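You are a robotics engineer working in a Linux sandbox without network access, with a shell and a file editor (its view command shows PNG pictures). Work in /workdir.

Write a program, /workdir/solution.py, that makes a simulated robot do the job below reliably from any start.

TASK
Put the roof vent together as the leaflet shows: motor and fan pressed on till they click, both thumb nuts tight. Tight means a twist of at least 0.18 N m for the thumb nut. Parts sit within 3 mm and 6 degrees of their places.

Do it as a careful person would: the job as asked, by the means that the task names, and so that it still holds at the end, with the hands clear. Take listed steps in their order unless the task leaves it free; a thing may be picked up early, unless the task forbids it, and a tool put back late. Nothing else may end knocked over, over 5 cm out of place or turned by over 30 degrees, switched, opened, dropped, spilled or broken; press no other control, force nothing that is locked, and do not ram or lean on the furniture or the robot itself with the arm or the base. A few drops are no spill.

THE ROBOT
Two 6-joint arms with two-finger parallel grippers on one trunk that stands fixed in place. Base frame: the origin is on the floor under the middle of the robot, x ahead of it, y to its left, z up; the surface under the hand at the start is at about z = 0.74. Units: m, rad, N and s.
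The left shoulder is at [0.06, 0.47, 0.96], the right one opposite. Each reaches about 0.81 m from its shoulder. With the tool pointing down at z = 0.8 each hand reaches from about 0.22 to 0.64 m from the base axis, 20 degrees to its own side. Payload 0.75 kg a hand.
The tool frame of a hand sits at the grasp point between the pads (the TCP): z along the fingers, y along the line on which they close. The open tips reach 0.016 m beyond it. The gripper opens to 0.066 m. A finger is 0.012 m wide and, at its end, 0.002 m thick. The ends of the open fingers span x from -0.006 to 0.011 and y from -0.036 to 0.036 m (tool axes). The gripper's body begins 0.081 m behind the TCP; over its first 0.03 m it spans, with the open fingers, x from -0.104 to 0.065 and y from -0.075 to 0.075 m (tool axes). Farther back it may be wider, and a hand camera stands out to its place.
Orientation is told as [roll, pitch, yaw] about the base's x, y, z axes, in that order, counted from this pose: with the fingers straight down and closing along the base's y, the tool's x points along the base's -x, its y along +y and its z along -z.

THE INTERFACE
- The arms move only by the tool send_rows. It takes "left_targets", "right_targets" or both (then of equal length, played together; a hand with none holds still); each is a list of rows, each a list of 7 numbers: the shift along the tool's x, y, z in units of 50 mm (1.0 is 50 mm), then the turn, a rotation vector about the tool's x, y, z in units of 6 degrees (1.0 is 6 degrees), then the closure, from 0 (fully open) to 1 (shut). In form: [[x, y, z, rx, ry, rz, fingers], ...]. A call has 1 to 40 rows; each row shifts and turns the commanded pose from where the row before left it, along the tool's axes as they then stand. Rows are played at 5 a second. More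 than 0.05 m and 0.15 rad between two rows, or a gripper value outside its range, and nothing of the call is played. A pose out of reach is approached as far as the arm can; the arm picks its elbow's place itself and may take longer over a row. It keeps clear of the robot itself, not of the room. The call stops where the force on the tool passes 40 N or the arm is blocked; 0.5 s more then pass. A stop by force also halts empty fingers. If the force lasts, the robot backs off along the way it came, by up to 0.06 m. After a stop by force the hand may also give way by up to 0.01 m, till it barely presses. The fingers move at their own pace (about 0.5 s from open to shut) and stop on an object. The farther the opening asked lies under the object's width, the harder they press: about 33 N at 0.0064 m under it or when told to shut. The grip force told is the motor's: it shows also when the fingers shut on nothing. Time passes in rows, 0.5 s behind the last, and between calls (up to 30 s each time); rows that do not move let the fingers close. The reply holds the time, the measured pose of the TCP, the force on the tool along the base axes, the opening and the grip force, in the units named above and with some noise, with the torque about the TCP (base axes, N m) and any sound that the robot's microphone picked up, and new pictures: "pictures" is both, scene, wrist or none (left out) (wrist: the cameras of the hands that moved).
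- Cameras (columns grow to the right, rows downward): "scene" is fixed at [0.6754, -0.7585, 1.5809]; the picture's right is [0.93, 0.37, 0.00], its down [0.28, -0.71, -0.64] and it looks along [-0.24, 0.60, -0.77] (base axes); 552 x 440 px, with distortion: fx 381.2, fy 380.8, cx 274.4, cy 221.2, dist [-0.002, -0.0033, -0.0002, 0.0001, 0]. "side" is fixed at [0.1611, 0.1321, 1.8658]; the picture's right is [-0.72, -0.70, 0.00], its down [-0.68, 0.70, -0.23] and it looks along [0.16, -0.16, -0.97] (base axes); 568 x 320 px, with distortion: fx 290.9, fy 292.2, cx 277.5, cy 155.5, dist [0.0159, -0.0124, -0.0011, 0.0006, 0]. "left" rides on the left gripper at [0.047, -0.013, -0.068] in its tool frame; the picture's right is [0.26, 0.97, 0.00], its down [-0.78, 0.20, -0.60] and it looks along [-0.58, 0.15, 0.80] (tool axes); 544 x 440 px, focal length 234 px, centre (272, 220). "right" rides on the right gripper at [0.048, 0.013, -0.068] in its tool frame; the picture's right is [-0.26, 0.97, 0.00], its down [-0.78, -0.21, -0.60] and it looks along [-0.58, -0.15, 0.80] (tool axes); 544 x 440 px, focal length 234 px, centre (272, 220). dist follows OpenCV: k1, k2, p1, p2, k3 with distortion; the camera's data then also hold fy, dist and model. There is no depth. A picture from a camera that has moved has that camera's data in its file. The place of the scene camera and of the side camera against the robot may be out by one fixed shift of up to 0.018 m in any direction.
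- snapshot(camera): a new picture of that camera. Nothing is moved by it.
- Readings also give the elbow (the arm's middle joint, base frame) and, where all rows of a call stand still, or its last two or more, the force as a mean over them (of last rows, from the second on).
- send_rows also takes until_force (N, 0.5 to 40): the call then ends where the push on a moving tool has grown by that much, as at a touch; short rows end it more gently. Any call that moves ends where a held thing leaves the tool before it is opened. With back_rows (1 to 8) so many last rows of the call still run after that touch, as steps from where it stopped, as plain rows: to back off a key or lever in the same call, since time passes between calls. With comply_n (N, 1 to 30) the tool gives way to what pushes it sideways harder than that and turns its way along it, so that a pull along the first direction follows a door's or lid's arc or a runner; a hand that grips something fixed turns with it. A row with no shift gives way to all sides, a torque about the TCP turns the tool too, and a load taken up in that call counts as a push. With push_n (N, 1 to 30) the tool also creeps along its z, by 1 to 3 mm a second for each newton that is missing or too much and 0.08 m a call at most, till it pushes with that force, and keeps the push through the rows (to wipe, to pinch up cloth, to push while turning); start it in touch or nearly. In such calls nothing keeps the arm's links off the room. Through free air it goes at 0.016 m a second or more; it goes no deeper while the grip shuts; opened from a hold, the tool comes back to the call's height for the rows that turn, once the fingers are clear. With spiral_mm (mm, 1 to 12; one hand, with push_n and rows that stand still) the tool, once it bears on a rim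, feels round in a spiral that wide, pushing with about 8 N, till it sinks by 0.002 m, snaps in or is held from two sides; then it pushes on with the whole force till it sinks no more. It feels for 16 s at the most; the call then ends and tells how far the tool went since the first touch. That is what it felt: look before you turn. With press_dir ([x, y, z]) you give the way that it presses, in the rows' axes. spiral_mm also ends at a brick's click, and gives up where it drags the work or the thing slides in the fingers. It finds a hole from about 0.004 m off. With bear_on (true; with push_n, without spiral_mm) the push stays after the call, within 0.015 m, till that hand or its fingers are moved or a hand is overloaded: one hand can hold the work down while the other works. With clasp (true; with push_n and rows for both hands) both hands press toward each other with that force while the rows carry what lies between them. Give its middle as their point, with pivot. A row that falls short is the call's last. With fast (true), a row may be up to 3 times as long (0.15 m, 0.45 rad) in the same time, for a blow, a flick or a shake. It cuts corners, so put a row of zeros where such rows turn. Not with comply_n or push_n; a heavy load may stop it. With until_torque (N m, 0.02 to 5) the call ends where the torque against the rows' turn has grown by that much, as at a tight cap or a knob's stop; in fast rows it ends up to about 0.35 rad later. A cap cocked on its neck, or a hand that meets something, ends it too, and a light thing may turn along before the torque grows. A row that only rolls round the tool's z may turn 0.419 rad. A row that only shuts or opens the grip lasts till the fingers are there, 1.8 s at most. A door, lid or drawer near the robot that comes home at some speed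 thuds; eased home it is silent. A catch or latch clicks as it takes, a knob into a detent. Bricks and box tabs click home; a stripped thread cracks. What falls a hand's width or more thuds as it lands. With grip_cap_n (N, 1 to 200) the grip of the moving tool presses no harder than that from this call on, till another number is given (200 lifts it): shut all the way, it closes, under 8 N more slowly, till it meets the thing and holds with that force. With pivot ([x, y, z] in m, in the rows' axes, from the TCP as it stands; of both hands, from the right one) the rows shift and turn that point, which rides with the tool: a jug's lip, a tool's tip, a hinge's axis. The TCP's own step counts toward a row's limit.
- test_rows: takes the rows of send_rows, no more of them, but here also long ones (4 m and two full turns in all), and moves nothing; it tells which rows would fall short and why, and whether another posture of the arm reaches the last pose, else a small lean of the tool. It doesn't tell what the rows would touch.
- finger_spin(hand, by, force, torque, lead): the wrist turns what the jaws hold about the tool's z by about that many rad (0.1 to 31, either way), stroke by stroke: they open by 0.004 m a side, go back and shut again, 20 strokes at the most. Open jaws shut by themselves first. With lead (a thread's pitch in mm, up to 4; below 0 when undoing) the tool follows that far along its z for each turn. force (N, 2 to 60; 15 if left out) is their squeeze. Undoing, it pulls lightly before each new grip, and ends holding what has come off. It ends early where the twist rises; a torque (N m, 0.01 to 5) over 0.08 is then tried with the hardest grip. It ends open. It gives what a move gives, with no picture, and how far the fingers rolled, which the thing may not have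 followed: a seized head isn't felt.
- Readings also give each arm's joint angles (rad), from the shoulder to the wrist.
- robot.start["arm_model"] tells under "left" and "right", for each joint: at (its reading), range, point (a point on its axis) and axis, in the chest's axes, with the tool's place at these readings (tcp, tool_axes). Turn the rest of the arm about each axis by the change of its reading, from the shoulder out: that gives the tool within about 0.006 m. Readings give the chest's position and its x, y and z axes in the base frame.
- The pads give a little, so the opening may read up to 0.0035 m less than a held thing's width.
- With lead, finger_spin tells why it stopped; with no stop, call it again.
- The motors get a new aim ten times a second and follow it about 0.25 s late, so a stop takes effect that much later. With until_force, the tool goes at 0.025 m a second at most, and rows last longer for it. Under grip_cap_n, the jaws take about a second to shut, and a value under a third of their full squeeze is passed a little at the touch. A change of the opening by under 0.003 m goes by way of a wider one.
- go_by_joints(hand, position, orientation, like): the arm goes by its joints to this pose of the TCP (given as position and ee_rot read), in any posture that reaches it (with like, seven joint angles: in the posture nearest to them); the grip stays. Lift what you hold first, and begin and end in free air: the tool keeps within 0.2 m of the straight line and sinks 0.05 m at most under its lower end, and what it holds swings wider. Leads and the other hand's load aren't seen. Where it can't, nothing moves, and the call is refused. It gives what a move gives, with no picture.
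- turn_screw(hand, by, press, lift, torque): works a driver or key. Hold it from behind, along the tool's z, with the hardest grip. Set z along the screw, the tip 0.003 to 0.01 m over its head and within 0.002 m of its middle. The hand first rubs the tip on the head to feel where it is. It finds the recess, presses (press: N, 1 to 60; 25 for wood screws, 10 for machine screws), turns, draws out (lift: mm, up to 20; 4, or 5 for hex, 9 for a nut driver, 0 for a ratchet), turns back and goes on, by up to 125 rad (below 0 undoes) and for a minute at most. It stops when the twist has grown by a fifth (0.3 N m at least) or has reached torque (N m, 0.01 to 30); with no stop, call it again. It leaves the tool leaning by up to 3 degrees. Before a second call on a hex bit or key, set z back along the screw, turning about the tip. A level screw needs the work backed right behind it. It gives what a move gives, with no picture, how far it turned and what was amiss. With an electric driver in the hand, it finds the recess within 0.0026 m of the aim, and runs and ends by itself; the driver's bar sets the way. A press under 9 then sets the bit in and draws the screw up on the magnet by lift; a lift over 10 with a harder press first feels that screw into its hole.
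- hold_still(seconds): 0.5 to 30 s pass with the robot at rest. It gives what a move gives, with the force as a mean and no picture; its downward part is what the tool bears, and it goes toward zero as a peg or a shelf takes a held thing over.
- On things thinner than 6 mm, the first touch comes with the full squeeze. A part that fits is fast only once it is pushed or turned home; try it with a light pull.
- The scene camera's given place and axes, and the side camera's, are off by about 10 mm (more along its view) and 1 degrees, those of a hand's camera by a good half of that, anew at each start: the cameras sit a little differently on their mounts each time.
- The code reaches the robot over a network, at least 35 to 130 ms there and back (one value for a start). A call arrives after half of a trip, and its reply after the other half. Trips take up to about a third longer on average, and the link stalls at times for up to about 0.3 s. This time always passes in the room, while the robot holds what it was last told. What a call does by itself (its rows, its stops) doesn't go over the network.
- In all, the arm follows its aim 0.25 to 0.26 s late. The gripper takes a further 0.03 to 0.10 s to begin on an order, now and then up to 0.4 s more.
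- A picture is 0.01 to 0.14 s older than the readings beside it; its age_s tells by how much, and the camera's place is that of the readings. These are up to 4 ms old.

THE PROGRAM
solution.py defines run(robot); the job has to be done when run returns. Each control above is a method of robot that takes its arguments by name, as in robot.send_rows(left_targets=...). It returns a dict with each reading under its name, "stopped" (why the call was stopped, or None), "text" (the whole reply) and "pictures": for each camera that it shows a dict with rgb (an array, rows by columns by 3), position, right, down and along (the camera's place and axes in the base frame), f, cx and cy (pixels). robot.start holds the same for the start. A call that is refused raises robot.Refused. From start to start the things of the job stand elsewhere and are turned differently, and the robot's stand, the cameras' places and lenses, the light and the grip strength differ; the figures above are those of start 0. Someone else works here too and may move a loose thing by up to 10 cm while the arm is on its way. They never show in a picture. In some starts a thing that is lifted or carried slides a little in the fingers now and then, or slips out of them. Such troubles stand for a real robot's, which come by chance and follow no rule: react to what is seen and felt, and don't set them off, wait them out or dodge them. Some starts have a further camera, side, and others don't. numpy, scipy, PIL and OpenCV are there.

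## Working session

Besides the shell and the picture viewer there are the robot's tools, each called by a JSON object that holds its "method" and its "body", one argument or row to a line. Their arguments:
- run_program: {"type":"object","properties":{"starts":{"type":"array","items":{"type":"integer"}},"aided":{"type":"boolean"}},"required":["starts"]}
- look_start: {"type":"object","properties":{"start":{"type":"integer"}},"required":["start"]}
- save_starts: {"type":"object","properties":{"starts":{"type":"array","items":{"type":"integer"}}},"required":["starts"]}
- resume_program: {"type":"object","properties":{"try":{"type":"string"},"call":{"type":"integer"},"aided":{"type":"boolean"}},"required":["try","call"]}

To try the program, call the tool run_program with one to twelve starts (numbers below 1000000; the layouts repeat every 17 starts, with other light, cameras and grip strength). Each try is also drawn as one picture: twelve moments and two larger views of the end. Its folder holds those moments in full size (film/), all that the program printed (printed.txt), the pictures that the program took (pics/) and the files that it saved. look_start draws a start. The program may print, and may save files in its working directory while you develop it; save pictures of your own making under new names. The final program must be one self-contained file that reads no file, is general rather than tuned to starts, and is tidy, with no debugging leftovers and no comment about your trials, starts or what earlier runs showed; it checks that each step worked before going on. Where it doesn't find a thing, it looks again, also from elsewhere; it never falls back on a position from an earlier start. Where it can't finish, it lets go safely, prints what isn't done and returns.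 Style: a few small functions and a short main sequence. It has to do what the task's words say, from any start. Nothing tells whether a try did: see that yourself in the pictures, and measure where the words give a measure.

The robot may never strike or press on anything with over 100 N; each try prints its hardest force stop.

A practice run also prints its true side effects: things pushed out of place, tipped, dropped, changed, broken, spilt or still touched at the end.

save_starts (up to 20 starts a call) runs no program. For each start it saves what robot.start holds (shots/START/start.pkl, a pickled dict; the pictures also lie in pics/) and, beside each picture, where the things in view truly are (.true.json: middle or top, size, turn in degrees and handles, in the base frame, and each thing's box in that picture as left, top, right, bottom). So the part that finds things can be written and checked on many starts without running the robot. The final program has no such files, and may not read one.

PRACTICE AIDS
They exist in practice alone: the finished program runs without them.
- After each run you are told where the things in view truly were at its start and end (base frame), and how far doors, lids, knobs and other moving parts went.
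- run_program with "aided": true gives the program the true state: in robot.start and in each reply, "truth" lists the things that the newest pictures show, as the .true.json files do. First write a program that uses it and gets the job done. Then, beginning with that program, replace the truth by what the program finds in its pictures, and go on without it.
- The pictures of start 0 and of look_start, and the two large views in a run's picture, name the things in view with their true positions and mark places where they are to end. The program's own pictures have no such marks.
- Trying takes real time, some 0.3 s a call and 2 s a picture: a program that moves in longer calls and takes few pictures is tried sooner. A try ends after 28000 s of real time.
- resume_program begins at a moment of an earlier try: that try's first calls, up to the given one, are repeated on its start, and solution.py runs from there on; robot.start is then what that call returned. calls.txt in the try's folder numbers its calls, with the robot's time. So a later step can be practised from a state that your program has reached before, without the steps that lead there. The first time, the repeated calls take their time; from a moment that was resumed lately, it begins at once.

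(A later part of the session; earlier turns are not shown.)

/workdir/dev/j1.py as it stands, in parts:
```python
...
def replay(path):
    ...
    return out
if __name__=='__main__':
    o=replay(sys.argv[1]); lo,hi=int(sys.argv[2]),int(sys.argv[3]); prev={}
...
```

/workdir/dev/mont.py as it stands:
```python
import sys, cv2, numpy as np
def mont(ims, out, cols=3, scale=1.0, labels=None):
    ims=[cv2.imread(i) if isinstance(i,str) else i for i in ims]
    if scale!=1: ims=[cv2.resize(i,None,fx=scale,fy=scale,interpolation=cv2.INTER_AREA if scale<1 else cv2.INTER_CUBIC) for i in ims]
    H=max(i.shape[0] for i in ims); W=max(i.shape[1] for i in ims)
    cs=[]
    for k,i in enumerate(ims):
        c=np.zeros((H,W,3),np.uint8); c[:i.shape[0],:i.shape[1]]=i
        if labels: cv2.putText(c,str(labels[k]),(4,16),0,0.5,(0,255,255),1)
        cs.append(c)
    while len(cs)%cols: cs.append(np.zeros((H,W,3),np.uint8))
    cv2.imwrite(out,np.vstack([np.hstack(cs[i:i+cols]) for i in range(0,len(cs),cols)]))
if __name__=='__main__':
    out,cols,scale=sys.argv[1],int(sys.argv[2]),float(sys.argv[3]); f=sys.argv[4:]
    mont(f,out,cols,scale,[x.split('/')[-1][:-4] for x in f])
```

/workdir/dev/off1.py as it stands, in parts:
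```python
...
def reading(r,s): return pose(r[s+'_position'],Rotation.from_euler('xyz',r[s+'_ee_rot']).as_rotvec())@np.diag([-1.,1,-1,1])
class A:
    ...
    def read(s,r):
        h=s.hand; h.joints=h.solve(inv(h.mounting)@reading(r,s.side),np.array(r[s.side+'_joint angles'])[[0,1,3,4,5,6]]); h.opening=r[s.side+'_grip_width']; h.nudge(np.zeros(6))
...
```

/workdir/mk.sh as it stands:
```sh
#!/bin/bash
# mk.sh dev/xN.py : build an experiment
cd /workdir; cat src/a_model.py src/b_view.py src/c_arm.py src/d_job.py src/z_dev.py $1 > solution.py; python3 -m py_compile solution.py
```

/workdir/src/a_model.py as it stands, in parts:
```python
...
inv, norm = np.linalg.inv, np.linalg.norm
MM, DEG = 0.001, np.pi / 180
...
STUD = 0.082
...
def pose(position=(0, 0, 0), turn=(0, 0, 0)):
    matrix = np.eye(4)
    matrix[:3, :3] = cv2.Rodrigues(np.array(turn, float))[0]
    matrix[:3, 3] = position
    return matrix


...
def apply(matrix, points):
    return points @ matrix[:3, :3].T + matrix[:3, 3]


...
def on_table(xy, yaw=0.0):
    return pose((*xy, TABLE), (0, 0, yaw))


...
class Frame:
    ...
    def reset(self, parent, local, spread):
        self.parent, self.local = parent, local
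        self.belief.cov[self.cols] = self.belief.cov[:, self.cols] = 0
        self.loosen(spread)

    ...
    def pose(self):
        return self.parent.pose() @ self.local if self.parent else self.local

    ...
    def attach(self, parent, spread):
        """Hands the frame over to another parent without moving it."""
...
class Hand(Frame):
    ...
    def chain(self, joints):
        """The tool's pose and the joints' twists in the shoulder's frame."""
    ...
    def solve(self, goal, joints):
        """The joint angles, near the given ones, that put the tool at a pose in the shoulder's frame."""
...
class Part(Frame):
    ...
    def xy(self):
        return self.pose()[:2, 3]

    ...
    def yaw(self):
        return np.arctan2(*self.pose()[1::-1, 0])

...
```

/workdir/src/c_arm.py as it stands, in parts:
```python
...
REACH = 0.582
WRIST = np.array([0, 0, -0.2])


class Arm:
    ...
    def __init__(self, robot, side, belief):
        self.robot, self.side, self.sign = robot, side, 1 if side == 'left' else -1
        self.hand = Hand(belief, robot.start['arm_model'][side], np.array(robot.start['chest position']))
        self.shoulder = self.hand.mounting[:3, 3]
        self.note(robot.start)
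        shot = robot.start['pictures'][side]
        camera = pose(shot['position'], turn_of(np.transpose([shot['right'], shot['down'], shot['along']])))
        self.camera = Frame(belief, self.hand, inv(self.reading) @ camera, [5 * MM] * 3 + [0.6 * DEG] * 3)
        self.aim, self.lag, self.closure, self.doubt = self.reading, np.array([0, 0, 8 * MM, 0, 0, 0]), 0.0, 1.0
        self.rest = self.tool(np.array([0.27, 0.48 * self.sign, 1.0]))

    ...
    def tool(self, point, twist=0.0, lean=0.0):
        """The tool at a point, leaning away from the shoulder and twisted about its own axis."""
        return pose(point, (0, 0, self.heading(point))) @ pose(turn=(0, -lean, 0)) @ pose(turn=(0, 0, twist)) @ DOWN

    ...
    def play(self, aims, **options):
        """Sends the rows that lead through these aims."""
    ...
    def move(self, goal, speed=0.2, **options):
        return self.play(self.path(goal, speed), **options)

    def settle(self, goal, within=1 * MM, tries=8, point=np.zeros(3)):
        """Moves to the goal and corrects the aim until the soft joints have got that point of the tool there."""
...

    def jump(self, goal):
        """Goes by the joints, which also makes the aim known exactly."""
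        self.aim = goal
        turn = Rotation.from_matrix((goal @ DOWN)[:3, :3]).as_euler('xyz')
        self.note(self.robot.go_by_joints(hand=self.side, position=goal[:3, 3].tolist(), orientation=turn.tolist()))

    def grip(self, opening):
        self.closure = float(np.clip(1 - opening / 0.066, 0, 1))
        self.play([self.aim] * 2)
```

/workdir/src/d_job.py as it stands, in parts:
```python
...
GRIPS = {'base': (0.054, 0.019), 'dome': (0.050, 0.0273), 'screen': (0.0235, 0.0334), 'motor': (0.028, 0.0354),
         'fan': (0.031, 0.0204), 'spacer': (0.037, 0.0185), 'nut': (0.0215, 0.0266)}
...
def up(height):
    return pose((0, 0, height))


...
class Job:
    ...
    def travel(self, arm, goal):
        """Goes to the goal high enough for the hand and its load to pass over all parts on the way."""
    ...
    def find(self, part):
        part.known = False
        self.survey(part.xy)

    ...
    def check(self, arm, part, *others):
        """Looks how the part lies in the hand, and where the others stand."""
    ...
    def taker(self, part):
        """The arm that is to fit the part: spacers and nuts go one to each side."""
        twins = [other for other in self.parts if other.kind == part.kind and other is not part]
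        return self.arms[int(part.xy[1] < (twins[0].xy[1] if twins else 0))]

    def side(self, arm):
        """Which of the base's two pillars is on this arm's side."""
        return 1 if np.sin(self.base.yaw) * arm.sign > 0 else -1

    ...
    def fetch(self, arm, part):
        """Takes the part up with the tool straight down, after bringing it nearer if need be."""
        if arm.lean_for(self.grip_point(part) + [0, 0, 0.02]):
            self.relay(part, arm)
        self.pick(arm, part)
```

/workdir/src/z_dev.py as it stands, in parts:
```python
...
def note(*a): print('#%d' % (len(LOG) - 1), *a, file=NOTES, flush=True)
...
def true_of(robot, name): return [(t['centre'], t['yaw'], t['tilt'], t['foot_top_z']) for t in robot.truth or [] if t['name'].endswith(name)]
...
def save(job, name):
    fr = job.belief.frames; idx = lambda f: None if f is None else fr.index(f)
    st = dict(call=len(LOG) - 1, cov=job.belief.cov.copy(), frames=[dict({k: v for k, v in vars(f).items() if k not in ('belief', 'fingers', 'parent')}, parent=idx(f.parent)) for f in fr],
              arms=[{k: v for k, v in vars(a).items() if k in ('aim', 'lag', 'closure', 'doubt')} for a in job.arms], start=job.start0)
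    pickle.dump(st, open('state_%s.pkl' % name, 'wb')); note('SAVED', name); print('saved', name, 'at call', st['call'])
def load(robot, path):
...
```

View /workdir/runs/014_start2/film.png

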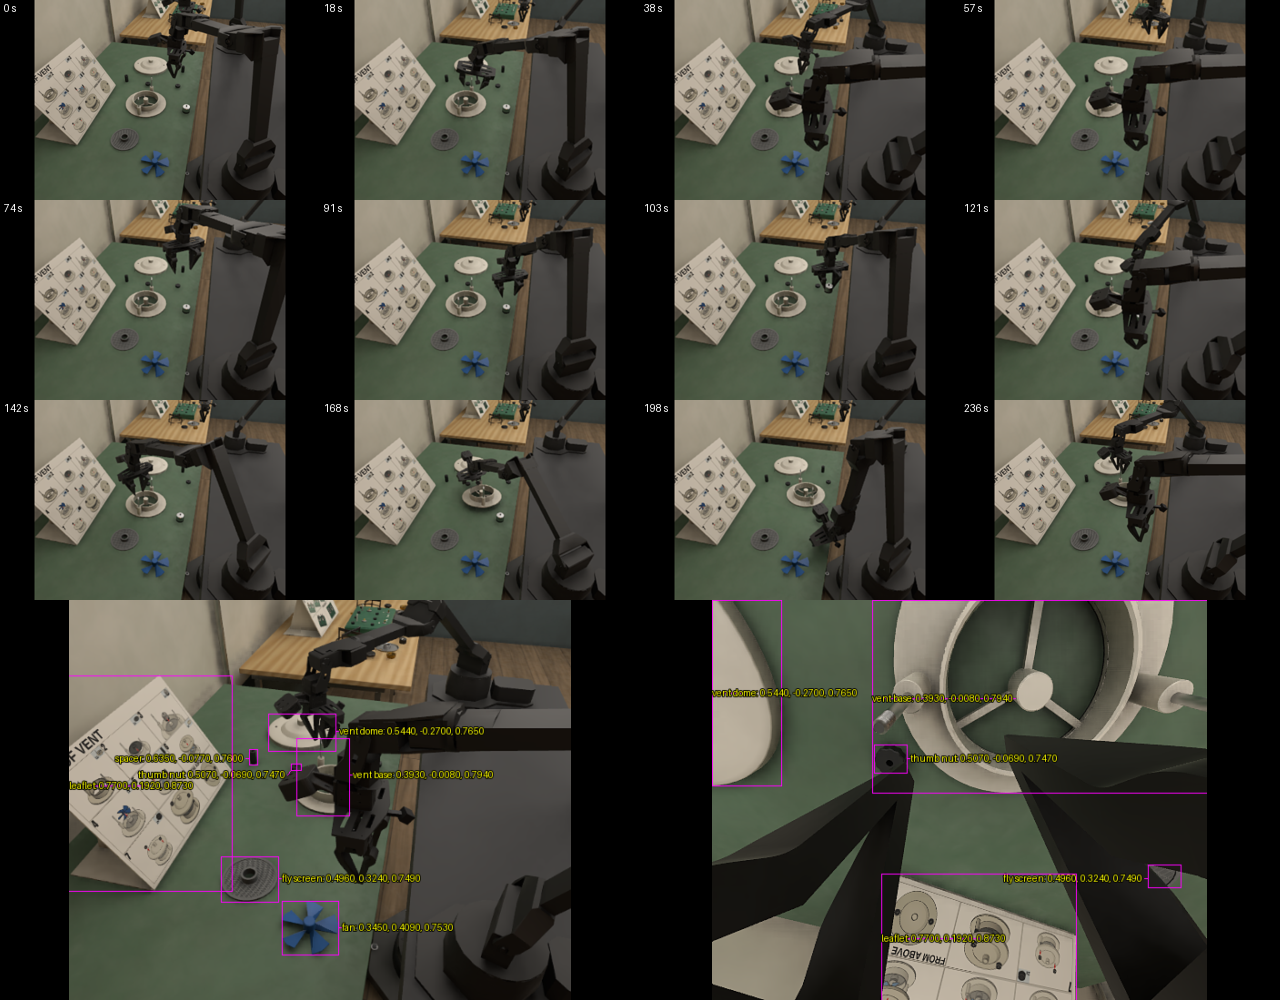

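```bash
cd /workdir && cat > dev/x5.py <<'E'

def hover(job, arm, part, target, z, twist=0):
    def goal(h):
        t = target(); return up(z + h) @ on_table(t[:2, 3], yaw) @ inv(part.local)
    t = target(); G = arm.tool(t[:3, 3], twist) @ part.local; yaw = np.arctan2(G[1, 0], G[0, 0])
    job.travel(arm, goal(.035)); job.check(arm, part, job.base)
    arm.settle(goal(.015), 2 * MM, point=part.local[:3, 3]); job.check(arm, part, job.base)
    arm.settle(goal(.007), 1 * MM, point=part.local[:3, 3]); job.check(arm, part, job.base)
    return goal
def where(job, arm, part, target):
    return ((part.pose()[:3, 3] - target()[:3, 3]) / MM).round(1), arm.reply[arm.side + '_force'], arm.hand.opening, 't', arm.reply['time_s']
def main(robot):
    job = load(robot, '/workdir/runs/013_start2/state_base.pkl'); base = job.base
    job.find(base); note(true_of(robot, 'base'))
    for part, z in ((job.parts[2], .035), (job.parts[3], .035)):
        arm = job.taker(part); job.fetch(arm, part); goal = hover(job, arm, part, base.pose, z); save(job, part.kind)
        note('before', *where(job, arm, part, base.pose))
        arm.play([arm.aim] * 5, push_n=10, spiral_mm=4); note('spiral', *where(job, arm, part, base.pose)); job.check(arm, part, base); note(true_of(robot, part.kind))
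        if part.kind == 'motor':
            for f in (10, 15, 20, 25, 30):
                arm.play([arm.aim] * 10, push_n=f); note('push', f, *where(job, arm, part, base.pose))
            job.check(arm, part, base); note(true_of(robot, part.kind))
        arm.aim = arm.reading
        arm.grip(GRIPS[part.kind][1] + .016); part.attach(base, np.zeros(6)); arm.move(arm.hand.pose() @ up(-.08)); job.check(arm, part, base); note(true_of(robot, part.kind))
        save(job, part.kind + '_done')
E
./mk.sh dev/x5.py
```

```text
(no output)
```

{"method": "resume_program", "body": {
  "try": "013_start2",
  "call": 140,
  "aided": true
}}

```text
start 2: the program ran to its end; ended at 304 s after 87 calls; force stops 0; side effects: none; picture: runs/015_start2/film.png
truly, at the start (base frame, m): vent base middle [0.474, 0.087, 0.794], turned 84.0 degrees; fly screen middle [0.496, 0.324, 0.749], turned -87.0 degrees; vent dome middle [0.544, -0.27, 0.765], turned 6.0 degrees; spacer middle [0.635, -0.077, 0.76], turned 35.0 degrees; spacer middle [0.339, -0.252, 0.76], turned -79.0 degrees; fan motor middle [0.273, 0.093, 0.76], turned -155.0 degrees; fan middle [0.345, 0.409, 0.753], turned -160.0 degrees; thumb nut middle [0.508, -0.069, 0.747], turned 5.0 degrees; thumb nut middle [0.343, -0.09, 0.747], turned 164.0 degrees
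truly, at the end (base frame, m): vent base middle [0.37, 0.003, 0.794], turned 138.0 degrees; fly screen middle [0.37, 0.003, 0.758], turned -127.0 degrees; vent dome middle [0.544, -0.27, 0.765], turned 6.0 degrees; spacer middle [0.635, -0.077, 0.76], turned 35.0 degrees; spacer middle [0.339, -0.252, 0.76], turned -79.0 degrees; fan motor middle [0.37, 0.003, 0.788], turned -156.0 degrees; fan middle [0.345, 0.409, 0.753], turned -160.0 degrees; thumb nut middle [0.508, -0.069, 0.747], turned 5.0 degrees; thumb nut middle [0.313, -0.138, 0.747], turned 165.0 degrees; leaflet middle [0.77, 0.192, 0.873], turned -89.0 degrees
saved screen at call 39
saved screen_done at call 44
saved motor at call 76
saved motor_done at call 87
```

```bash
cd /workdir && grep -v "settle" runs/015_start2/notes.txt | cut -c1-330; head -3 runs/015_start2/calls.txt; tail -3 runs/015_start2/calls.txt
```

```text
#3   found base 0.98 [0.367 0.005] -43
#3 [([0.369, 0.004, 0.794], 138.0, 0, [0.74, 0.849])]
#7   sight screen 0.8 [-0.6  0.7]
#10   sight screen 0.79 [-0.  -0.5]
#17   sight screen 0.74 [-0.4 -0.4]
#18   width 0.0326
#19   sight screen 0.75 [ 0.7 -0.8]
#19   held [ 2.7 -0.5 23.5] [ 0.6 -0. ] z 0.0
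#23   sight screen 0.68 [0. 0.]
#23   sight base 0.67 [0.4 4.4]
#23   held [ 2.8 -0.5 23.3] [ 0.6 -0.1] z 71.1
#30   sight screen 0.72 [0. 0.]
#30   sight base 0.69 [-5.2 -1.2]
#30   held [ 2.7 -0.5 23.3] [ 0.5 -0.1] z 50.0
#39   sight screen 0.76 [0. 0.]
#39   sight base 0.69 [-5.1 -0.6]
#39   held [ 2.8 -0.5 23.4] [ 0.5 -0.2] z 41.9
#39 SAVED screen
#39 before [ 1.3  1.9 41.9] [-3.2, 4.9, -1.2] 0.0326 t 225.7
#40 send_rows the left tool went since the first touch: [-0.0053, 0.0038, -0.0273] | stopped in row 5 (left hand): it sank and bears again, or is held from two sides; the commanded pose is now the measured one
#40 spiral [-0.5 -0.1  9.8] [1.1, -2.9, 2.8] 0.0326 t 236.8
#41   sight screen 0.6 [0.  0.4]
#41   sight base 0.75 [-0.8 -0.4]
#41   held [ 3.  -0.3 22.9] [ 0.2 -0.5] z 10.7
#41 [([0.369, 0.004, 0.758], -123.0, 0, [0.749, 0.767])]
#44   sight screen 0.64 [-6.3  1.6]
#44   sight base 0.86 [0.  0.7]
#44   held [ 0.2  0.2 10.7] [-1.6 -0.2] z 10.7
#44 [([0.369, 0.004, 0.758], -123.0, 0, [0.749, 0.767])]
#44 SAVED screen_done
#52   sight motor 0.72 [0.5 3.1]
#55   sight motor 0.71 [0. 0.]
#62   sight motor 0.73 [-0.  0.]
#63   width 0.0347
#64   sight motor 0.76 [ 0.9 -0.8]
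#64   held [ 3.  -0.1 27.8] [-0.3  0. ] z 0.7
#68   sight motor 0.75 [0.3 0.3]
#68   sight base 0.84 [-0.  0.]
#68   held [ 3.  -0.1 28. ] [-0.2  0.1] z 73.5
#71   sight motor 0.77 [ 0. -0.]
#71   sight base 0.82 [-0.  0.]
#71   held [ 3.1 -0.1 27.8] [-0.2  0.1] z 46.2
#76   sight motor 0.78 [-0.  0.]
#76   sight base 0.81 [-0.   0.5]
#76   held [ 3.1 -0.1 27.8] [-0.2  0.1] z 42.7
#76 SAVED motor
#76 before [-0.6 -0.4 42.7] [-4.4, 6.8, -0.1] 0.0347 t 270.7
#77 send_rows the left tool went since the first touch: [0.0, 0.0, -0.007] | stopped in row 5 (left hand): it sank and bears again, or is held from two sides; the commanded pose is now the measured one
#77 spiral [ 1.3 -3.4 28.3] [-1.1, 3.1, 0.4] 0.0347 t 285.9
#78   sight motor 0.57 [-0.6  0. ]
#78   sight base 0.81 [ 2.  -0.8]
#78   held [ 3.3 -0.3 27.3] [ 0.3 -0.4] z 29.0
#78 [([0.37, 0.001, 0.789], -155.0, 7, [0.767, 0.812])]
#79 push 10 [ 0.7 -1.9 28.9] [-4.9, 7.6, 11.4] 0.0347 t 289.5
#80 push 15 [ 1.  -1.9 28.7] [-4.8, 9.9, 15.1] 0.0347 t 292.0
#81 push 20 [ 1.7 -2.7 27. ] [-7.5, 11.4, 18.4] 0.0347 t 294.6
#82 send_rows heard: snap
#82 push 25 [ 2.2 -3.2 24.3] [-8.8, 14.0, 25.3] 0.0347 t 297.1
#83 push 30 [ 2.3 -3.3 24.3] [-9.4, 15.5, 29.9] 0.0347 t 299.7
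#84   sight motor 0.59 [0.5 0.5]
#84   sight base 0.76 [0.5 0. ]
#84   held [ 3.1  0.  26.8] [ 0.9 -0.2] z 25.0
#84 [([0.37, 0.002, 0.788], -156.0, 1, [0.767, 0.809])]
#87   sight motor 0.46 [-9.   1.5]
#87   sight base 0.77 [0. 0.]
#87   held [ 3.2 -2.3  2.4] [-3.6 -2.2] z 2.3
#87 [([0.37, 0.003, 0.788], -156.0, 0, [0.767, 0.808])]
#87 SAVED motor_done
1 1.9 s go_by_joints
2 3.8 s go_by_joints
3 6.3 s send_rows
225 301.8 s send_rows
226 302.8 s send_rows
227 303.6 s send_rows
```

```bash
cd /workdir/runs/015_start2 && python3 ../../dev/mont.py ../../view/m.jpg 2 0.75 o039_held_screen.jpg o044_held_screen.jpg o076_held_motor.jpg o087_held_motor.jpg
```

```text
(no output)
```

View /workdir/view/m.jpg

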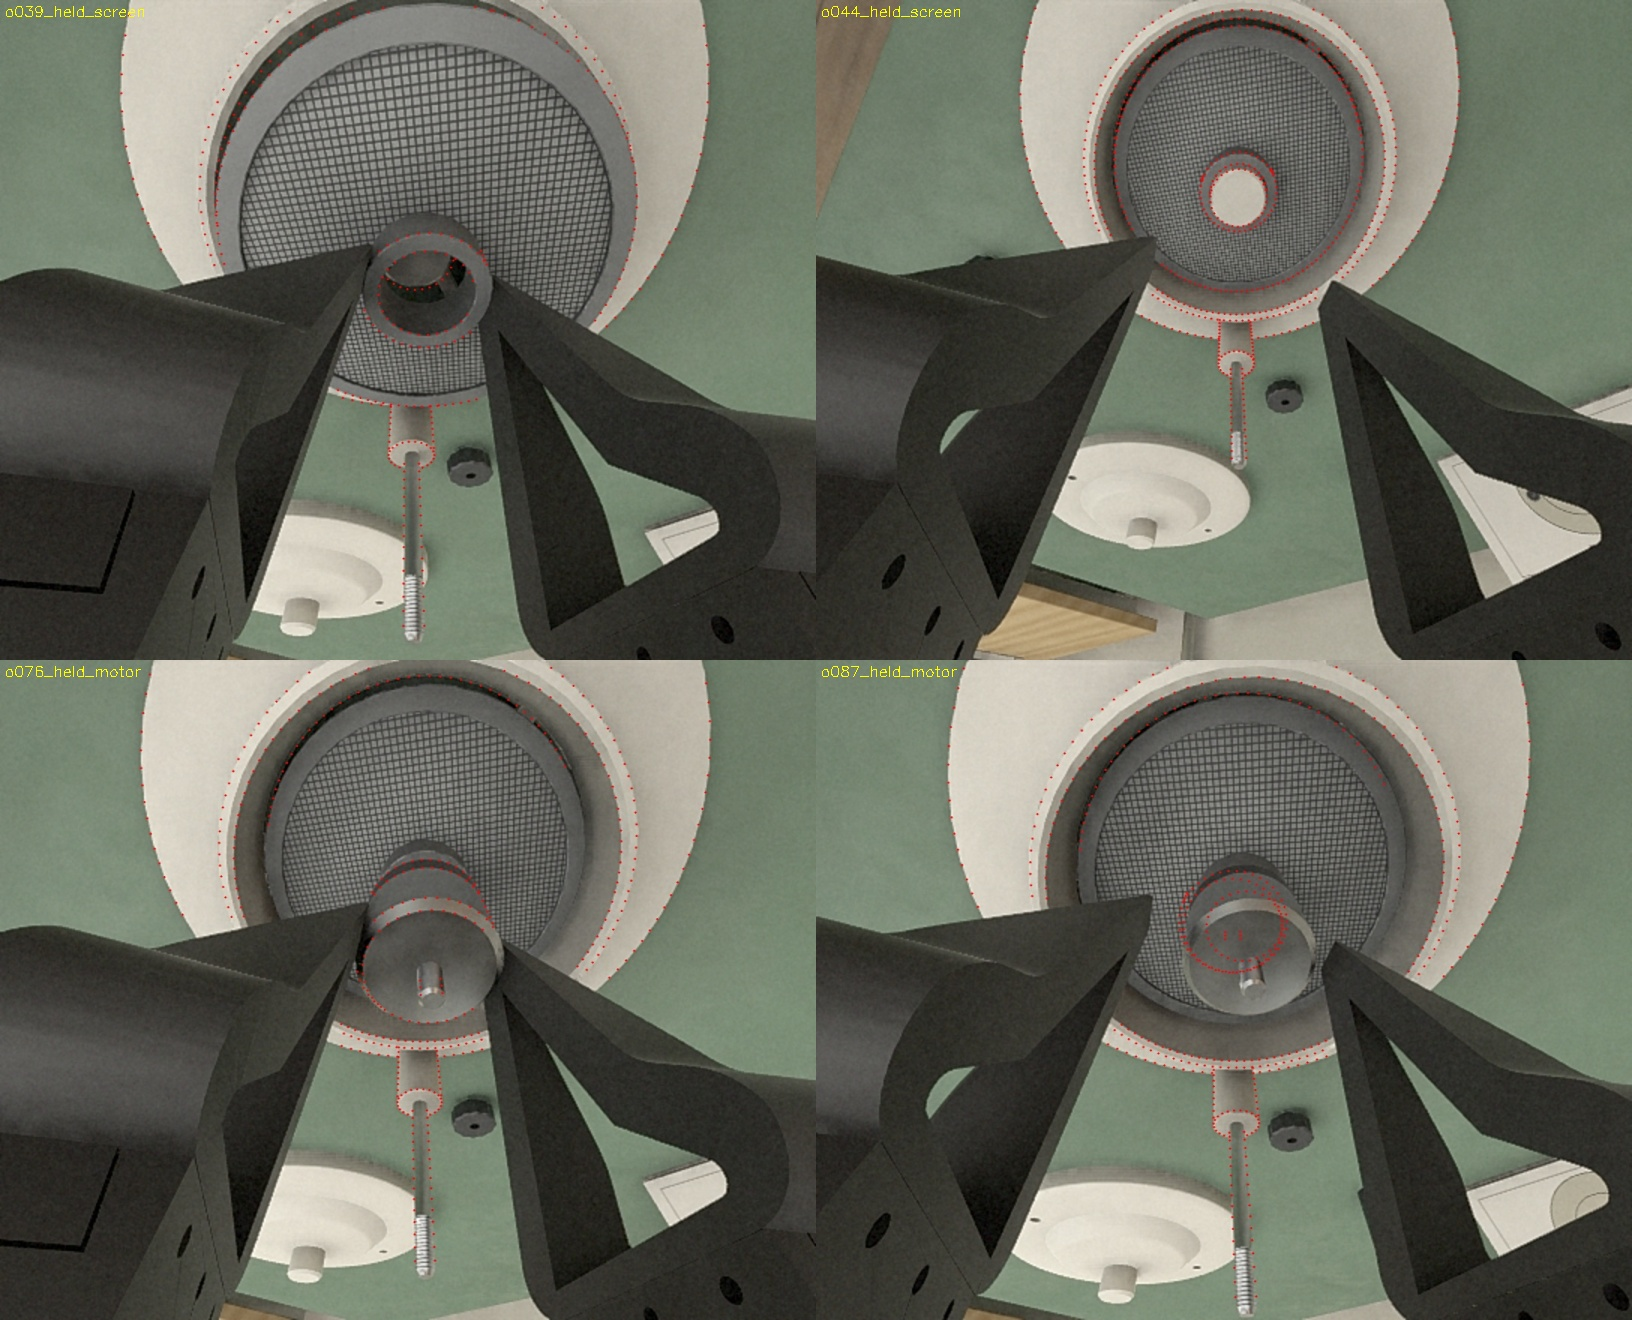

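```bash
cd /workdir && cat > dev/xlib.py <<'E'

def hover(job, arm, part, target, z, twist=0, yaw=None, hs=(.035, .015, .007)):
    def goal(h):
        t = target(); return up(z + h) @ on_table(t[:2, 3], yaw() if callable(yaw) else yaw) @ inv(part.local)
    t = target(); G = arm.tool(t[:3, 3], twist) @ part.local; yaw = np.arctan2(G[1, 0], G[0, 0]) if yaw is None else yaw
    job.travel(arm, goal(hs[0])); job.check(arm, part, job.base)
    arm.settle(goal(hs[1]), 2 * MM, point=part.local[:3, 3]); job.check(arm, part, job.base)
    arm.settle(goal(hs[2]), 1 * MM, point=part.local[:3, 3]); job.check(arm, part, job.base)
    return goal
def where(job, arm, part, target):
    return ((part.pose()[:3, 3] - target()[:3, 3]) / MM).round(1), (part.pose()[:2, 2] / DEG).round(1), arm.reply[arm.side + '_force'], arm.hand.opening, 't', arm.reply['time_s']
def seat(job, part, x, z):
    part.reset(job.base, pose((x, 0, z), (0, 0, part.yaw - job.base.yaw)), [.3 * MM] * 3 + [.3 * DEG] * 2 + [3 * DEG])
E
cat > dev/x6.py <<'E'
def main(robot):
    job = load(robot, '/workdir/runs/015_start2/state_motor_done.pkl'); base = job.base
    screen, motor, fan = job.parts[2:5]
    seat(job, screen, 0, .009); seat(job, motor, 0, .027)
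    part = fan; arm = job.taker(part); job.fetch(arm, part); goal = hover(job, arm, part, base.pose, .068); save(job, part.kind)
    note('before', *where(job, arm, part, base.pose))
    arm.play([arm.aim] * 5, push_n=8, spiral_mm=4); note('spiral', *where(job, arm, part, base.pose)); job.check(arm, part, base); note(true_of(robot, 'fan'))
    for f in (10, 14, 18, 22, 26):
        arm.play([arm.aim] * 10, push_n=f); note('push', f, *where(job, arm, part, base.pose))
        if 'heard' in arm.reply['text']: break
    job.check(arm, part, base); note(true_of(robot, 'fan'))
    arm.aim = arm.reading
    arm.grip(GRIPS[part.kind][1] + .016); part.attach(base, np.zeros(6)); arm.move(arm.hand.pose() @ up(-.08)); job.check(arm, part, base); note(true_of(robot, 'fan'))
    save(job, part.kind + '_done')
    note([(p.kind, p.xy.round(3)) for p in job.parts])
E
cat dev/xlib.py dev/x6.py > dev/cur.py; ./mk.sh dev/cur.py
```

```text
(no output)
```

{"method": "resume_program", "body": {
  "try": "015_start2",
  "call": 227,
  "aided": true
}}

```text
start 2: the program ran to its end; ended at 345 s after 40 calls; force stops 0; side effects: none; picture: runs/016_start2/film.png
truly, at the start (base frame, m): vent base middle [0.474, 0.087, 0.794], turned 84.0 degrees; fly screen middle [0.496, 0.324, 0.749], turned -87.0 degrees; vent dome middle [0.544, -0.27, 0.765], turned 6.0 degrees; spacer middle [0.635, -0.077, 0.76], turned 35.0 degrees; spacer middle [0.339, -0.252, 0.76], turned -79.0 degrees; fan motor middle [0.273, 0.093, 0.76], turned -155.0 degrees; fan middle [0.345, 0.409, 0.753], turned -160.0 degrees; thumb nut middle [0.508, -0.069, 0.747], turned 5.0 degrees; thumb nut middle [0.343, -0.09, 0.747], turned 164.0 degrees
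truly, at the end (base frame, m): vent base middle [0.369, 0.004, 0.794], turned 138.0 degrees; fly screen middle [0.369, 0.004, 0.758], turned -125.0 degrees; vent dome middle [0.544, -0.27, 0.765], turned 6.0 degrees; spacer middle [0.635, -0.077, 0.76], turned 35.0 degrees; spacer middle [0.339, -0.252, 0.76], turned -79.0 degrees; fan motor middle [0.369, 0.003, 0.789], turned -156.0 degrees; fan middle [0.368, 0.004, 0.812], turned 156.0 degrees; thumb nut middle [0.508, -0.069, 0.747], turned 5.0 degrees; thumb nut middle [0.313, -0.138, 0.747], turned 165.0 degrees; leaflet middle [0.77, 0.192, 0.873], turned -89.0 degrees
saved fan at call 32
saved fan_done at call 40
```

```bash
cd /workdir && grep -v "settle" runs/016_start2/notes.txt | cut -c1-430; cd runs/016_start2; ls o*; python3 ../../dev/mont.py ../../view/m.jpg 2 0.75 $(ls o*pick* | tail -1) o032* $(ls o*held* | tail -2)
```

```text
#8   sight fan 0.82 [-3.2  1. ]
#11   sight fan 0.76 [0. 0.]
#13   sight fan 0.72 [-0.4 -0.2]
#14   width 0.0207
#15   sight fan 0.75 [ 0.3 -0.7]
#15   held [ 2.3 -0.2 30. ] [-0.2 -0. ] z 0.0
#19   sight fan 0.75 [0. 0.]
#19   sight base 0.83 [-1.3  0.7]
#19   held [ 2.3 -0.2 30. ] [-0.3 -0.1] z 108.2
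#23   sight fan 0.76 [-0. -0.]
#23   sight base 0.81 [-0.  0.]
#23   held [ 2.3 -0.2 30. ] [-0.4 -0.1] z 81.7
#32   sight fan 0.76 [0. 0.]
#32   sight base 0.81 [-0.5 -0. ]
#32   held [ 2.3 -0.2 29.9] [-0.5 -0. ] z 72.0
#32 SAVED fan
#32 before [ 1.4  0.6 72.1] [ 0.1 -0.2] [5.2, -7.4, -1.1] 0.0207 t 326.8
#33 send_rows the left tool went since the first touch: [-0.0017, 0.0, -0.0099] | heard: snap | stopped in row 5 (left hand): it sank and bears again, or is held from two sides; the commanded pose is now the measured one
#33 spiral [ 0.4 -1.4 58.3] [-0.8  1.6] [-1.2, 2.4, -0.1] 0.0204 t 334.5
#34   sight fan 0.72 [-1.2 -0. ]
#34   sight base 0.77 [-0.  0.]
#34   held [ 3.3  0.1 29.7] [-0.  -0.7] z 58.5
#34 [([0.368, 0.004, 0.811], 156.0, 1, [0.797, 0.824])]
#35 push 10 [ 0.2 -0.4 58.5] [-1.6  1.7] [-4.5, 6.7, 9.8] 0.0204 t 338.1
#36 send_rows heard: pop
#36 push 14 [ 1.5 -1.8 58.5] [-1.9  2.2] [-4.2, 7.2, 16.4] 0.0204 t 340.6
#37   sight fan 0.65 [-0.9  0.1]
#37   sight base 0.78 [0. 0.]
#37   held [ 3.9  0.1 29.3] [-0.7 -1. ] z 58.9
#37 [([0.369, 0.003, 0.811], 156.0, 2, [0.795, 0.827])]
#40   sight fan 0.76 [-5.4 -1.2]
#40   sight base 0.83 [ 0. -0.]
#40   held [ 6.  -0.7 55.8] [-3.5  0.2] z 55.7
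#40 [([0.368, 0.004, 0.812], 156.0, 0, [0.799, 0.825])]
#40 SAVED fan_done
#40 [('base', array([0.368, 0.01 ])), ('dome', array([ 0.544, -0.269])), ('screen', array([0.368, 0.01 ])), ('motor', array([0.368, 0.01 ])), ('fan', array([0.372, 0.006])), ('spacer', array([ 0.637, -0.072])), ('spacer', array([ 0.344, -0.25 ])), ('nut', array([ 0.312, -0.137])), ('nut', array([ 0.508, -0.071]))]
o008_pick_fan.jpg
o011_pick_fan.jpg
o013_pick_fan.jpg
o015_held_fan.jpg
o019_held_fan.jpg
o023_held_fan.jpg
o032_held_fan.jpg
o034_held_fan.jpg
o037_held_fan.jpg
o040_held_fan.jpg
```

View /workdir/view/m.jpg

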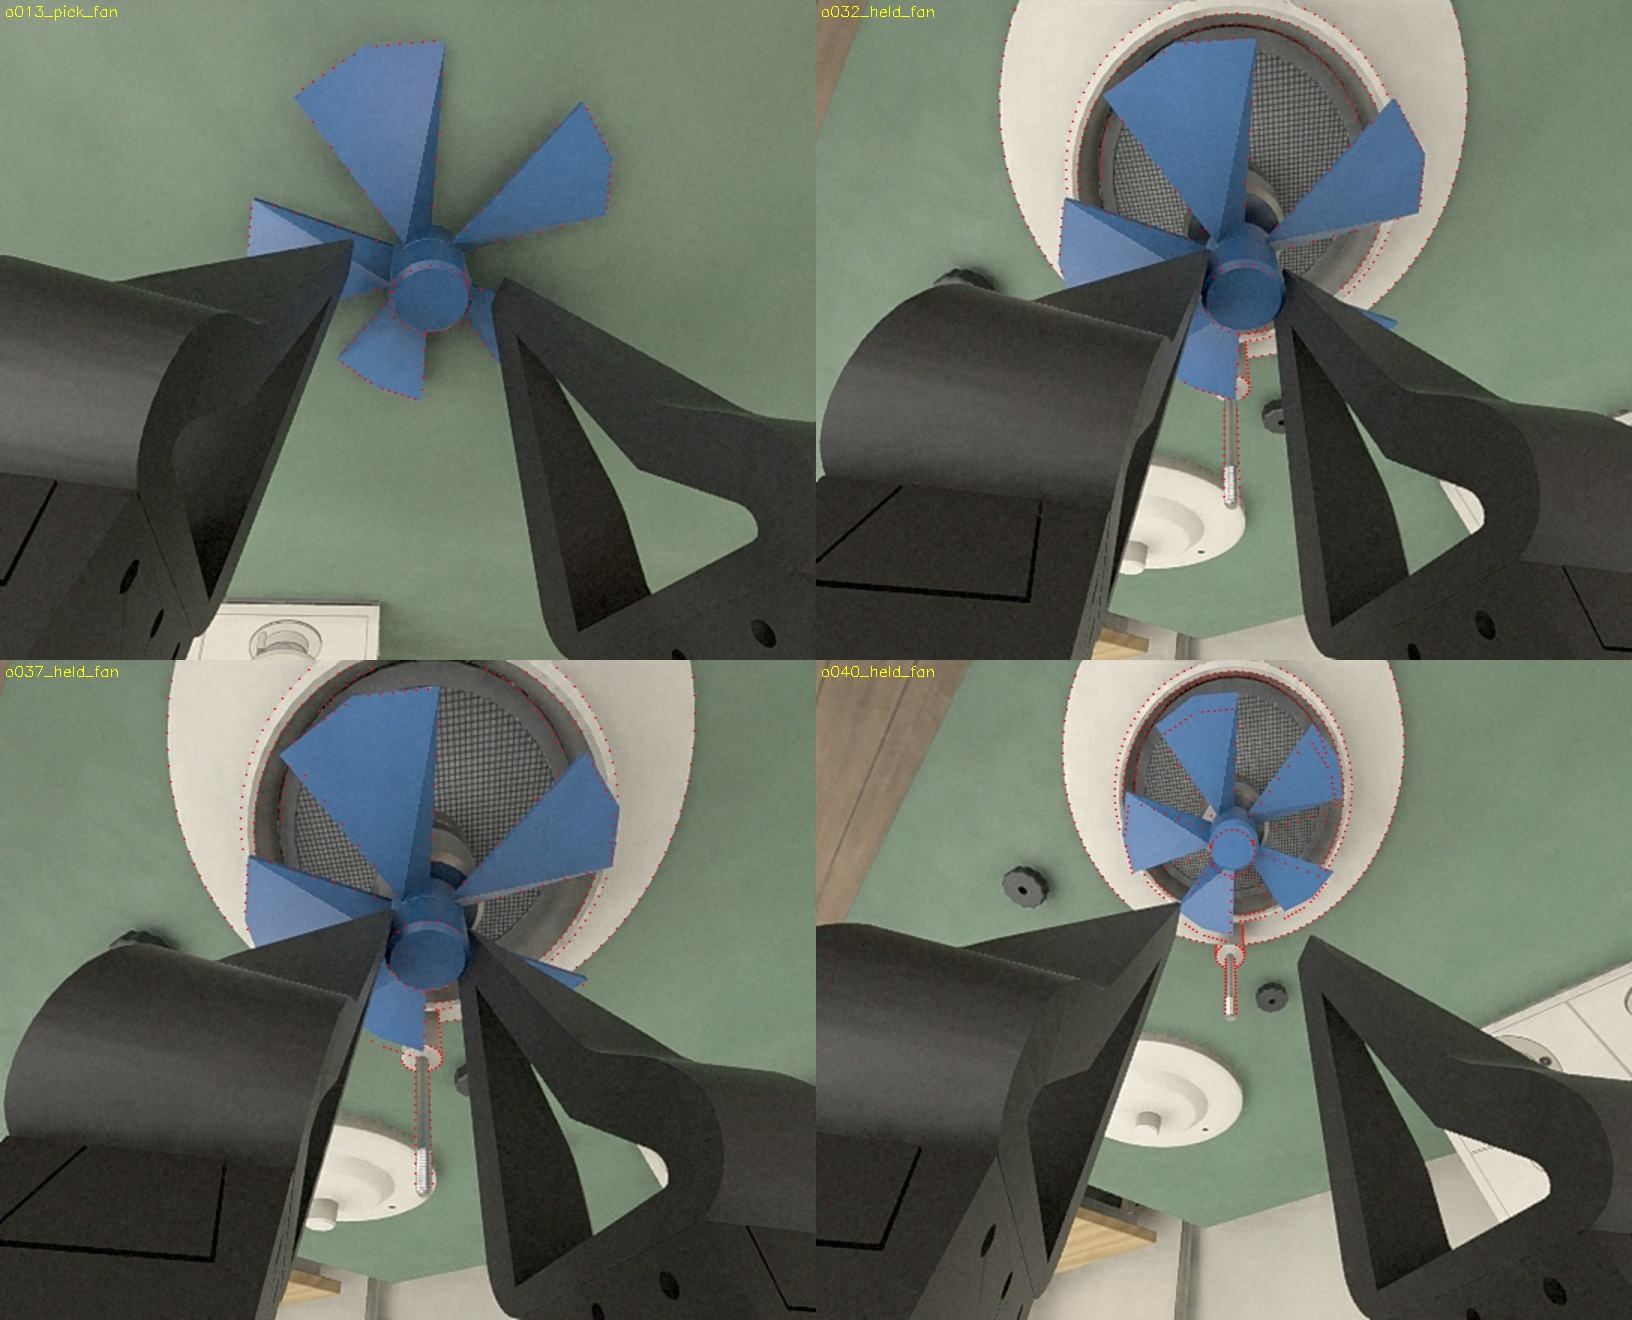

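```bash
cd /workdir && cat > dev/j2.py <<'E'
exec(open('/workdir/dev/j1.py').read().split("if __name__")[0])
L=pickle.load(open(sys.argv[1],'rb'))
o=replay(sys.argv[1]); T=[];E=[]
for e in o:
    if e['side']!=sys.argv[2] or not int(sys.argv[3])<=e['k']<=int(sys.argv[4]): continue
    r=L[e['k']][2]
    if r['stopped']: continue
    h=e['arm'].hand; tool,tw=h.chain(e['q']); p=tool[:3,3]
    F=np.array(r[e['side']+'_force']); M=np.array(r[e['side']+'_ft_torque'])
    tau=tw.T@np.r_[F,M+np.cross(p,F)]
    T.append(tau);E.append(e['qc']-e['q'])
    if len(sys.argv)>5: print(e['k'],F,'tau',tau,'e',(e['qc']-e['q'])/DEG)
T=np.array(T);E=np.array(E)
for j in range(6):
    c=np.polyfit(T[:,j],E[:,j],1); print(j,'K',-1/c[0],'e0 deg',c[1]/DEG,'resid deg',np.std(E[:,j]-np.polyval(c,T[:,j]))/DEG,'range',np.ptp(E[:,j])/DEG)
print(np.array(L[0][2]['arm_model']['left']['range']))
E
python3 dev/j2.py runs/013_start2/log.pkl left 174 189 v; python3 dev/j2.py runs/013_start2/log.pkl left 20 250;
```

```text
174 [ 4.9 -7.9  1.3] tau [-0.04 -2.11 -2.97  0.03 -1.77  0.02] e [-0.22 -1.37 -0.58  0.17  0.64 -0.02]
175 [-3.3  4.7  0.8] tau [0.15 0.43 1.4  0.   1.13 0.05] e [-0.27 -1.08 -0.95  0.17  0.08 -0.11]
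176 [-4.1  5.4  0.6] tau [0.37 0.79 1.85 0.03 1.43 0.02] e [-0.27 -0.88 -0.68  0.17 -0.27 -0.06]
177 [-4.   6.3 -0.1] tau [ 0.04  1.18  2.13 -0.05  1.44  0.02] e [-0.24 -0.82 -0.52  0.17 -0.21 -0.01]
178 [-3.6  4.6  5.4] tau [ 0.39 -1.98  0.27  0.15  1.32 -0.01] e [-0.26 -0.77 -0.12  0.18 -0.61 -0.03]
179 [-1.2  1.4  6.2] tau [ 0.21 -3.05 -1.1   0.09  0.52 -0.04] e [-0.29 -0.54  0.    0.18 -0.5  -0.04]
180 [-0.1 -1.   9.8] tau [ 0.39 -5.44 -2.83  0.24  0.06 -0.04] e [-0.25 -0.23 -0.03  0.19 -0.32 -0.09]
181 [ 0.4  0.  11.6] tau [-0.12 -6.38 -3.2   0.05  0.15 -0.06] e [-0.21 -0.    0.13  0.07 -0.58 -0.  ]
182 [-0.4  0.7 11.2] tau [ 0.05 -6.05 -2.84  0.12  0.31 -0.05] e [-0.19  0.16  0.4   0.08 -0.51  0.03]
183 [ 0.1  2.  15.3] tau [-0.55 -8.23 -3.78 -0.07  0.47 -0.08] e [-0.2   0.48  0.31  0.09 -0.45  0.04]
184 [-0.3  1.5 16.4] tau [-0.22 -8.88 -4.16  0.03  0.42 -0.07] e [-0.22  0.8   0.34  0.09 -0.51  0.04]
185 [-0.3  0.8 19.4] tau [  0.01 -10.68  -5.2    0.12   0.3   -0.09] e [-0.19  1.01  0.48  0.1  -0.57 -0.03]
186 [-2.3  3.1 18.4] tau [ 0.34 -9.69 -4.09  0.15  0.85 -0.14] e [-0.21  1.35  0.37  0.1  -0.57 -0.04]
187 [-2.7  2.7 19.1] tau [  0.63 -10.11  -4.33   0.28   0.82  -0.11] e [-0.21  1.35  0.5   0.1  -0.42 -0.01]
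188 [-2.5  2.  20.1] tau [  0.73 -10.85  -4.88   0.33   0.61  -0.1 ] e [-0.21  1.48  0.55  0.1  -0.48  0.  ]
189 [-3.1  4.8 21.3] tau [  0.2  -11.02  -4.37   0.15   1.22  -0.12] e [-0.2   1.64  0.72  0.1  -0.81  0.01]
0 K 2466.361568824592 e0 deg -0.22346200146947506 resid deg 0.030844488253101373 range 0.10535780275310835
1 K 263.8038070185283 e0 deg -1.0889884237407674 resid deg 0.31784201201565154 range 3.006931718967241
2 K 334.2370170234765 e0 deg -0.3496539291350516 resid deg 0.25502644564960447 range 1.66397340686975
3 K 1291.6372413229572 e0 deg 0.134311247034508 resid deg 0.04232246960095228 range 0.11728129496270522
4 K 231.68514309336595 e0 deg -0.23753978509979676 resid deg 0.26893752939400295 range 1.4451640237763752
5 K 161.77446212701307 e0 deg -0.037376359008554697 resid deg 0.03621308960105244 range 0.15329554437131285
[[-3.05  3.05]
 [-1.82  1.22]
 [ 0.    0.  ]
 [ 0.03  3.11]
 [-3.05  3.05]
 [-1.83  2.2 ]
 [-3.05  3.05]]
0 K 69.1340974866222 e0 deg -0.006737063277748899 resid deg 0.2732063949977007 range 4.889791228195666
1 K 214.4476066666355 e0 deg -0.6676687797327555 resid deg 0.7311250168811182 range 6.944399020880036
2 K 184.321684402814 e0 deg -0.5089607451454428 resid deg 0.3934543971946369 range 3.738297996745036
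3 K 72.67453224678194 e0 deg -0.03953367862788118 resid deg 0.21719844287236337 range 1.8679278766302148
4 K 198.76851595712478 e0 deg 0.1302501137791946 resid deg 0.4229363290146248 range 2.6328421563971407
5 K 23.70486261882236 e0 deg -0.03295694345238799 resid deg 0.21476967219194681 range 1.5028444497108482
[[-3.05  3.05]
 [-1.82  1.22]
 [ 0.    0.  ]
 [ 0.03  3.11]
 [-3.05  3.05]
 [-1.83  2.2 ]
 [-3.05  3.05]]
```

```bash
cd /workdir && python3 - <<'E'
s=open('src/c_arm.py').read()
s=s.replace('''    def jump(self''','''    def press(self, force):
        """Pushes straight down and lets up: the joints are told to go as much farther as they give under that force."""
        hand, start = self.hand, self.aim
        tool, twists = hand.chain(hand.joints)
        give = twists.T @ np.r_[0, 0, -force, np.cross(tool[:3, 3], [0, 0, -force])] / STIFFNESS
        joints = hand.solve(inv(hand.mounting) @ start, hand.joints)
        aims = [hand.mounting @ hand.chain(joints + share * give)[0] for share in np.linspace(0, 1, 9)]
        if self.play(aims + aims[-1:] * 2):
            note('  pressed', force, self.reply[self.side + '_force'], self.reply[self.side + '_ft_torque'], (self.reading[:3, 3] / MM).round(1), (self.reading[:2, 2] / DEG).round(1))  # DEV
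            self.play(aims[::-2])

    def jump(self''').replace("WRIST = np.array([0, 0, -0.2])","WRIST = np.array([0, 0, -0.2])\nSTIFFNESS = 240")
open('src/c_arm.py','w').write(s)
E
cat > dev/x7.py <<'E'
def main(robot):
    job = load(robot, '/workdir/runs/016_start2/state_fan_done.pkl'); base = job.base
    screen, motor, fan = job.parts[2:5]
    seat(job, screen, 0, .009); seat(job, motor, 0, .027); seat(job, fan, 0, .058)
    arm = job.arms[0]; arm.grip(0)
    top = lambda h: arm.tool(apply(base.pose(), np.array([0, 0, .058 + .0255 + .017 + h]))) @ pose((-.003, 0, 0))
    arm.settle(top(.01), 2 * MM); job.check(arm, fan, base); arm.settle(top(.002), 1 * MM)
    for f in (10, 18, 26, 32):
        arm.press(f); note('after', arm.reply['left_force'], (arm.reading[:3, 3] / MM).round(1))
    arm.move(top(.06)); job.check(arm, fan, base); note(true_of(robot, 'fan'), true_of(robot, 'motor'))
    save(job, 'repress')
    for part in job.parts[5:7]:
        arm = job.taker(part); job.fetch(arm, part); x = job.side(arm) * STUD; target = lambda: base.pose() @ pose((x, 0, 0))
        goal = hover(job, arm, part, target, .109); save(job, 'spacer_' + arm.side)
        note('before', *where(job, arm, part, target))
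        arm.play([arm.aim] * 5, push_n=5, spiral_mm=3); note('spiral', *where(job, arm, part, target)); job.check(arm, part, base); note(true_of(robot, 'spacer'))
        arm.grip(GRIPS[part.kind][1] + .016); seat(job, part, x, .05); arm.move(up(.09) @ arm.hand.pose()); job.check(arm, part, base); note(true_of(robot, 'spacer'))
        save(job, 'spacer_done_' + arm.side)
E
cat dev/xlib.py dev/x7.py > dev/cur.py; ./mk.sh dev/cur.py
```

```text
(no output)
```

{"method": "resume_program", "body": {
  "try": "016_start2",
  "call": 267,
  "aided": true
}}

```text
start 2: the program ran to its end; ended at 502 s after 121 calls; force stops 0; side effects: none; picture: runs/017_start2/film.png
truly, at the start (base frame, m): vent base middle [0.474, 0.087, 0.794], turned 84.0 degrees; fly screen middle [0.496, 0.324, 0.749], turned -87.0 degrees; vent dome middle [0.544, -0.27, 0.765], turned 6.0 degrees; spacer middle [0.635, -0.077, 0.76], turned 35.0 degrees; spacer middle [0.339, -0.252, 0.76], turned -79.0 degrees; fan motor middle [0.273, 0.093, 0.76], turned -155.0 degrees; fan middle [0.345, 0.409, 0.753], turned -160.0 degrees; thumb nut middle [0.508, -0.069, 0.747], turned 5.0 degrees; thumb nut middle [0.343, -0.09, 0.747], turned 164.0 degrees
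truly, at the end (base frame, m): vent base middle [0.369, 0.003, 0.794], turned 138.0 degrees; fly screen middle [0.369, 0.003, 0.758], turned -125.0 degrees; vent dome middle [0.544, -0.27, 0.765], turned 6.0 degrees; spacer middle [0.308, 0.058, 0.81], turned 60.0 degrees; spacer middle [0.43, -0.052, 0.81], turned -70.0 degrees; fan motor middle [0.369, 0.003, 0.787], turned -157.0 degrees; fan middle [0.367, 0.004, 0.81], turned 156.0 degrees; thumb nut middle [0.508, -0.069, 0.747], turned 5.0 degrees; thumb nut middle [0.313, -0.138, 0.747], turned 165.0 degrees; leaflet middle [0.77, 0.192, 0.873], turned -89.0 degrees
saved repress at call 18
saved spacer_left at call 78
saved spacer_done_left at call 83
saved spacer_right at call 116
saved spacer_done_right at call 121
```

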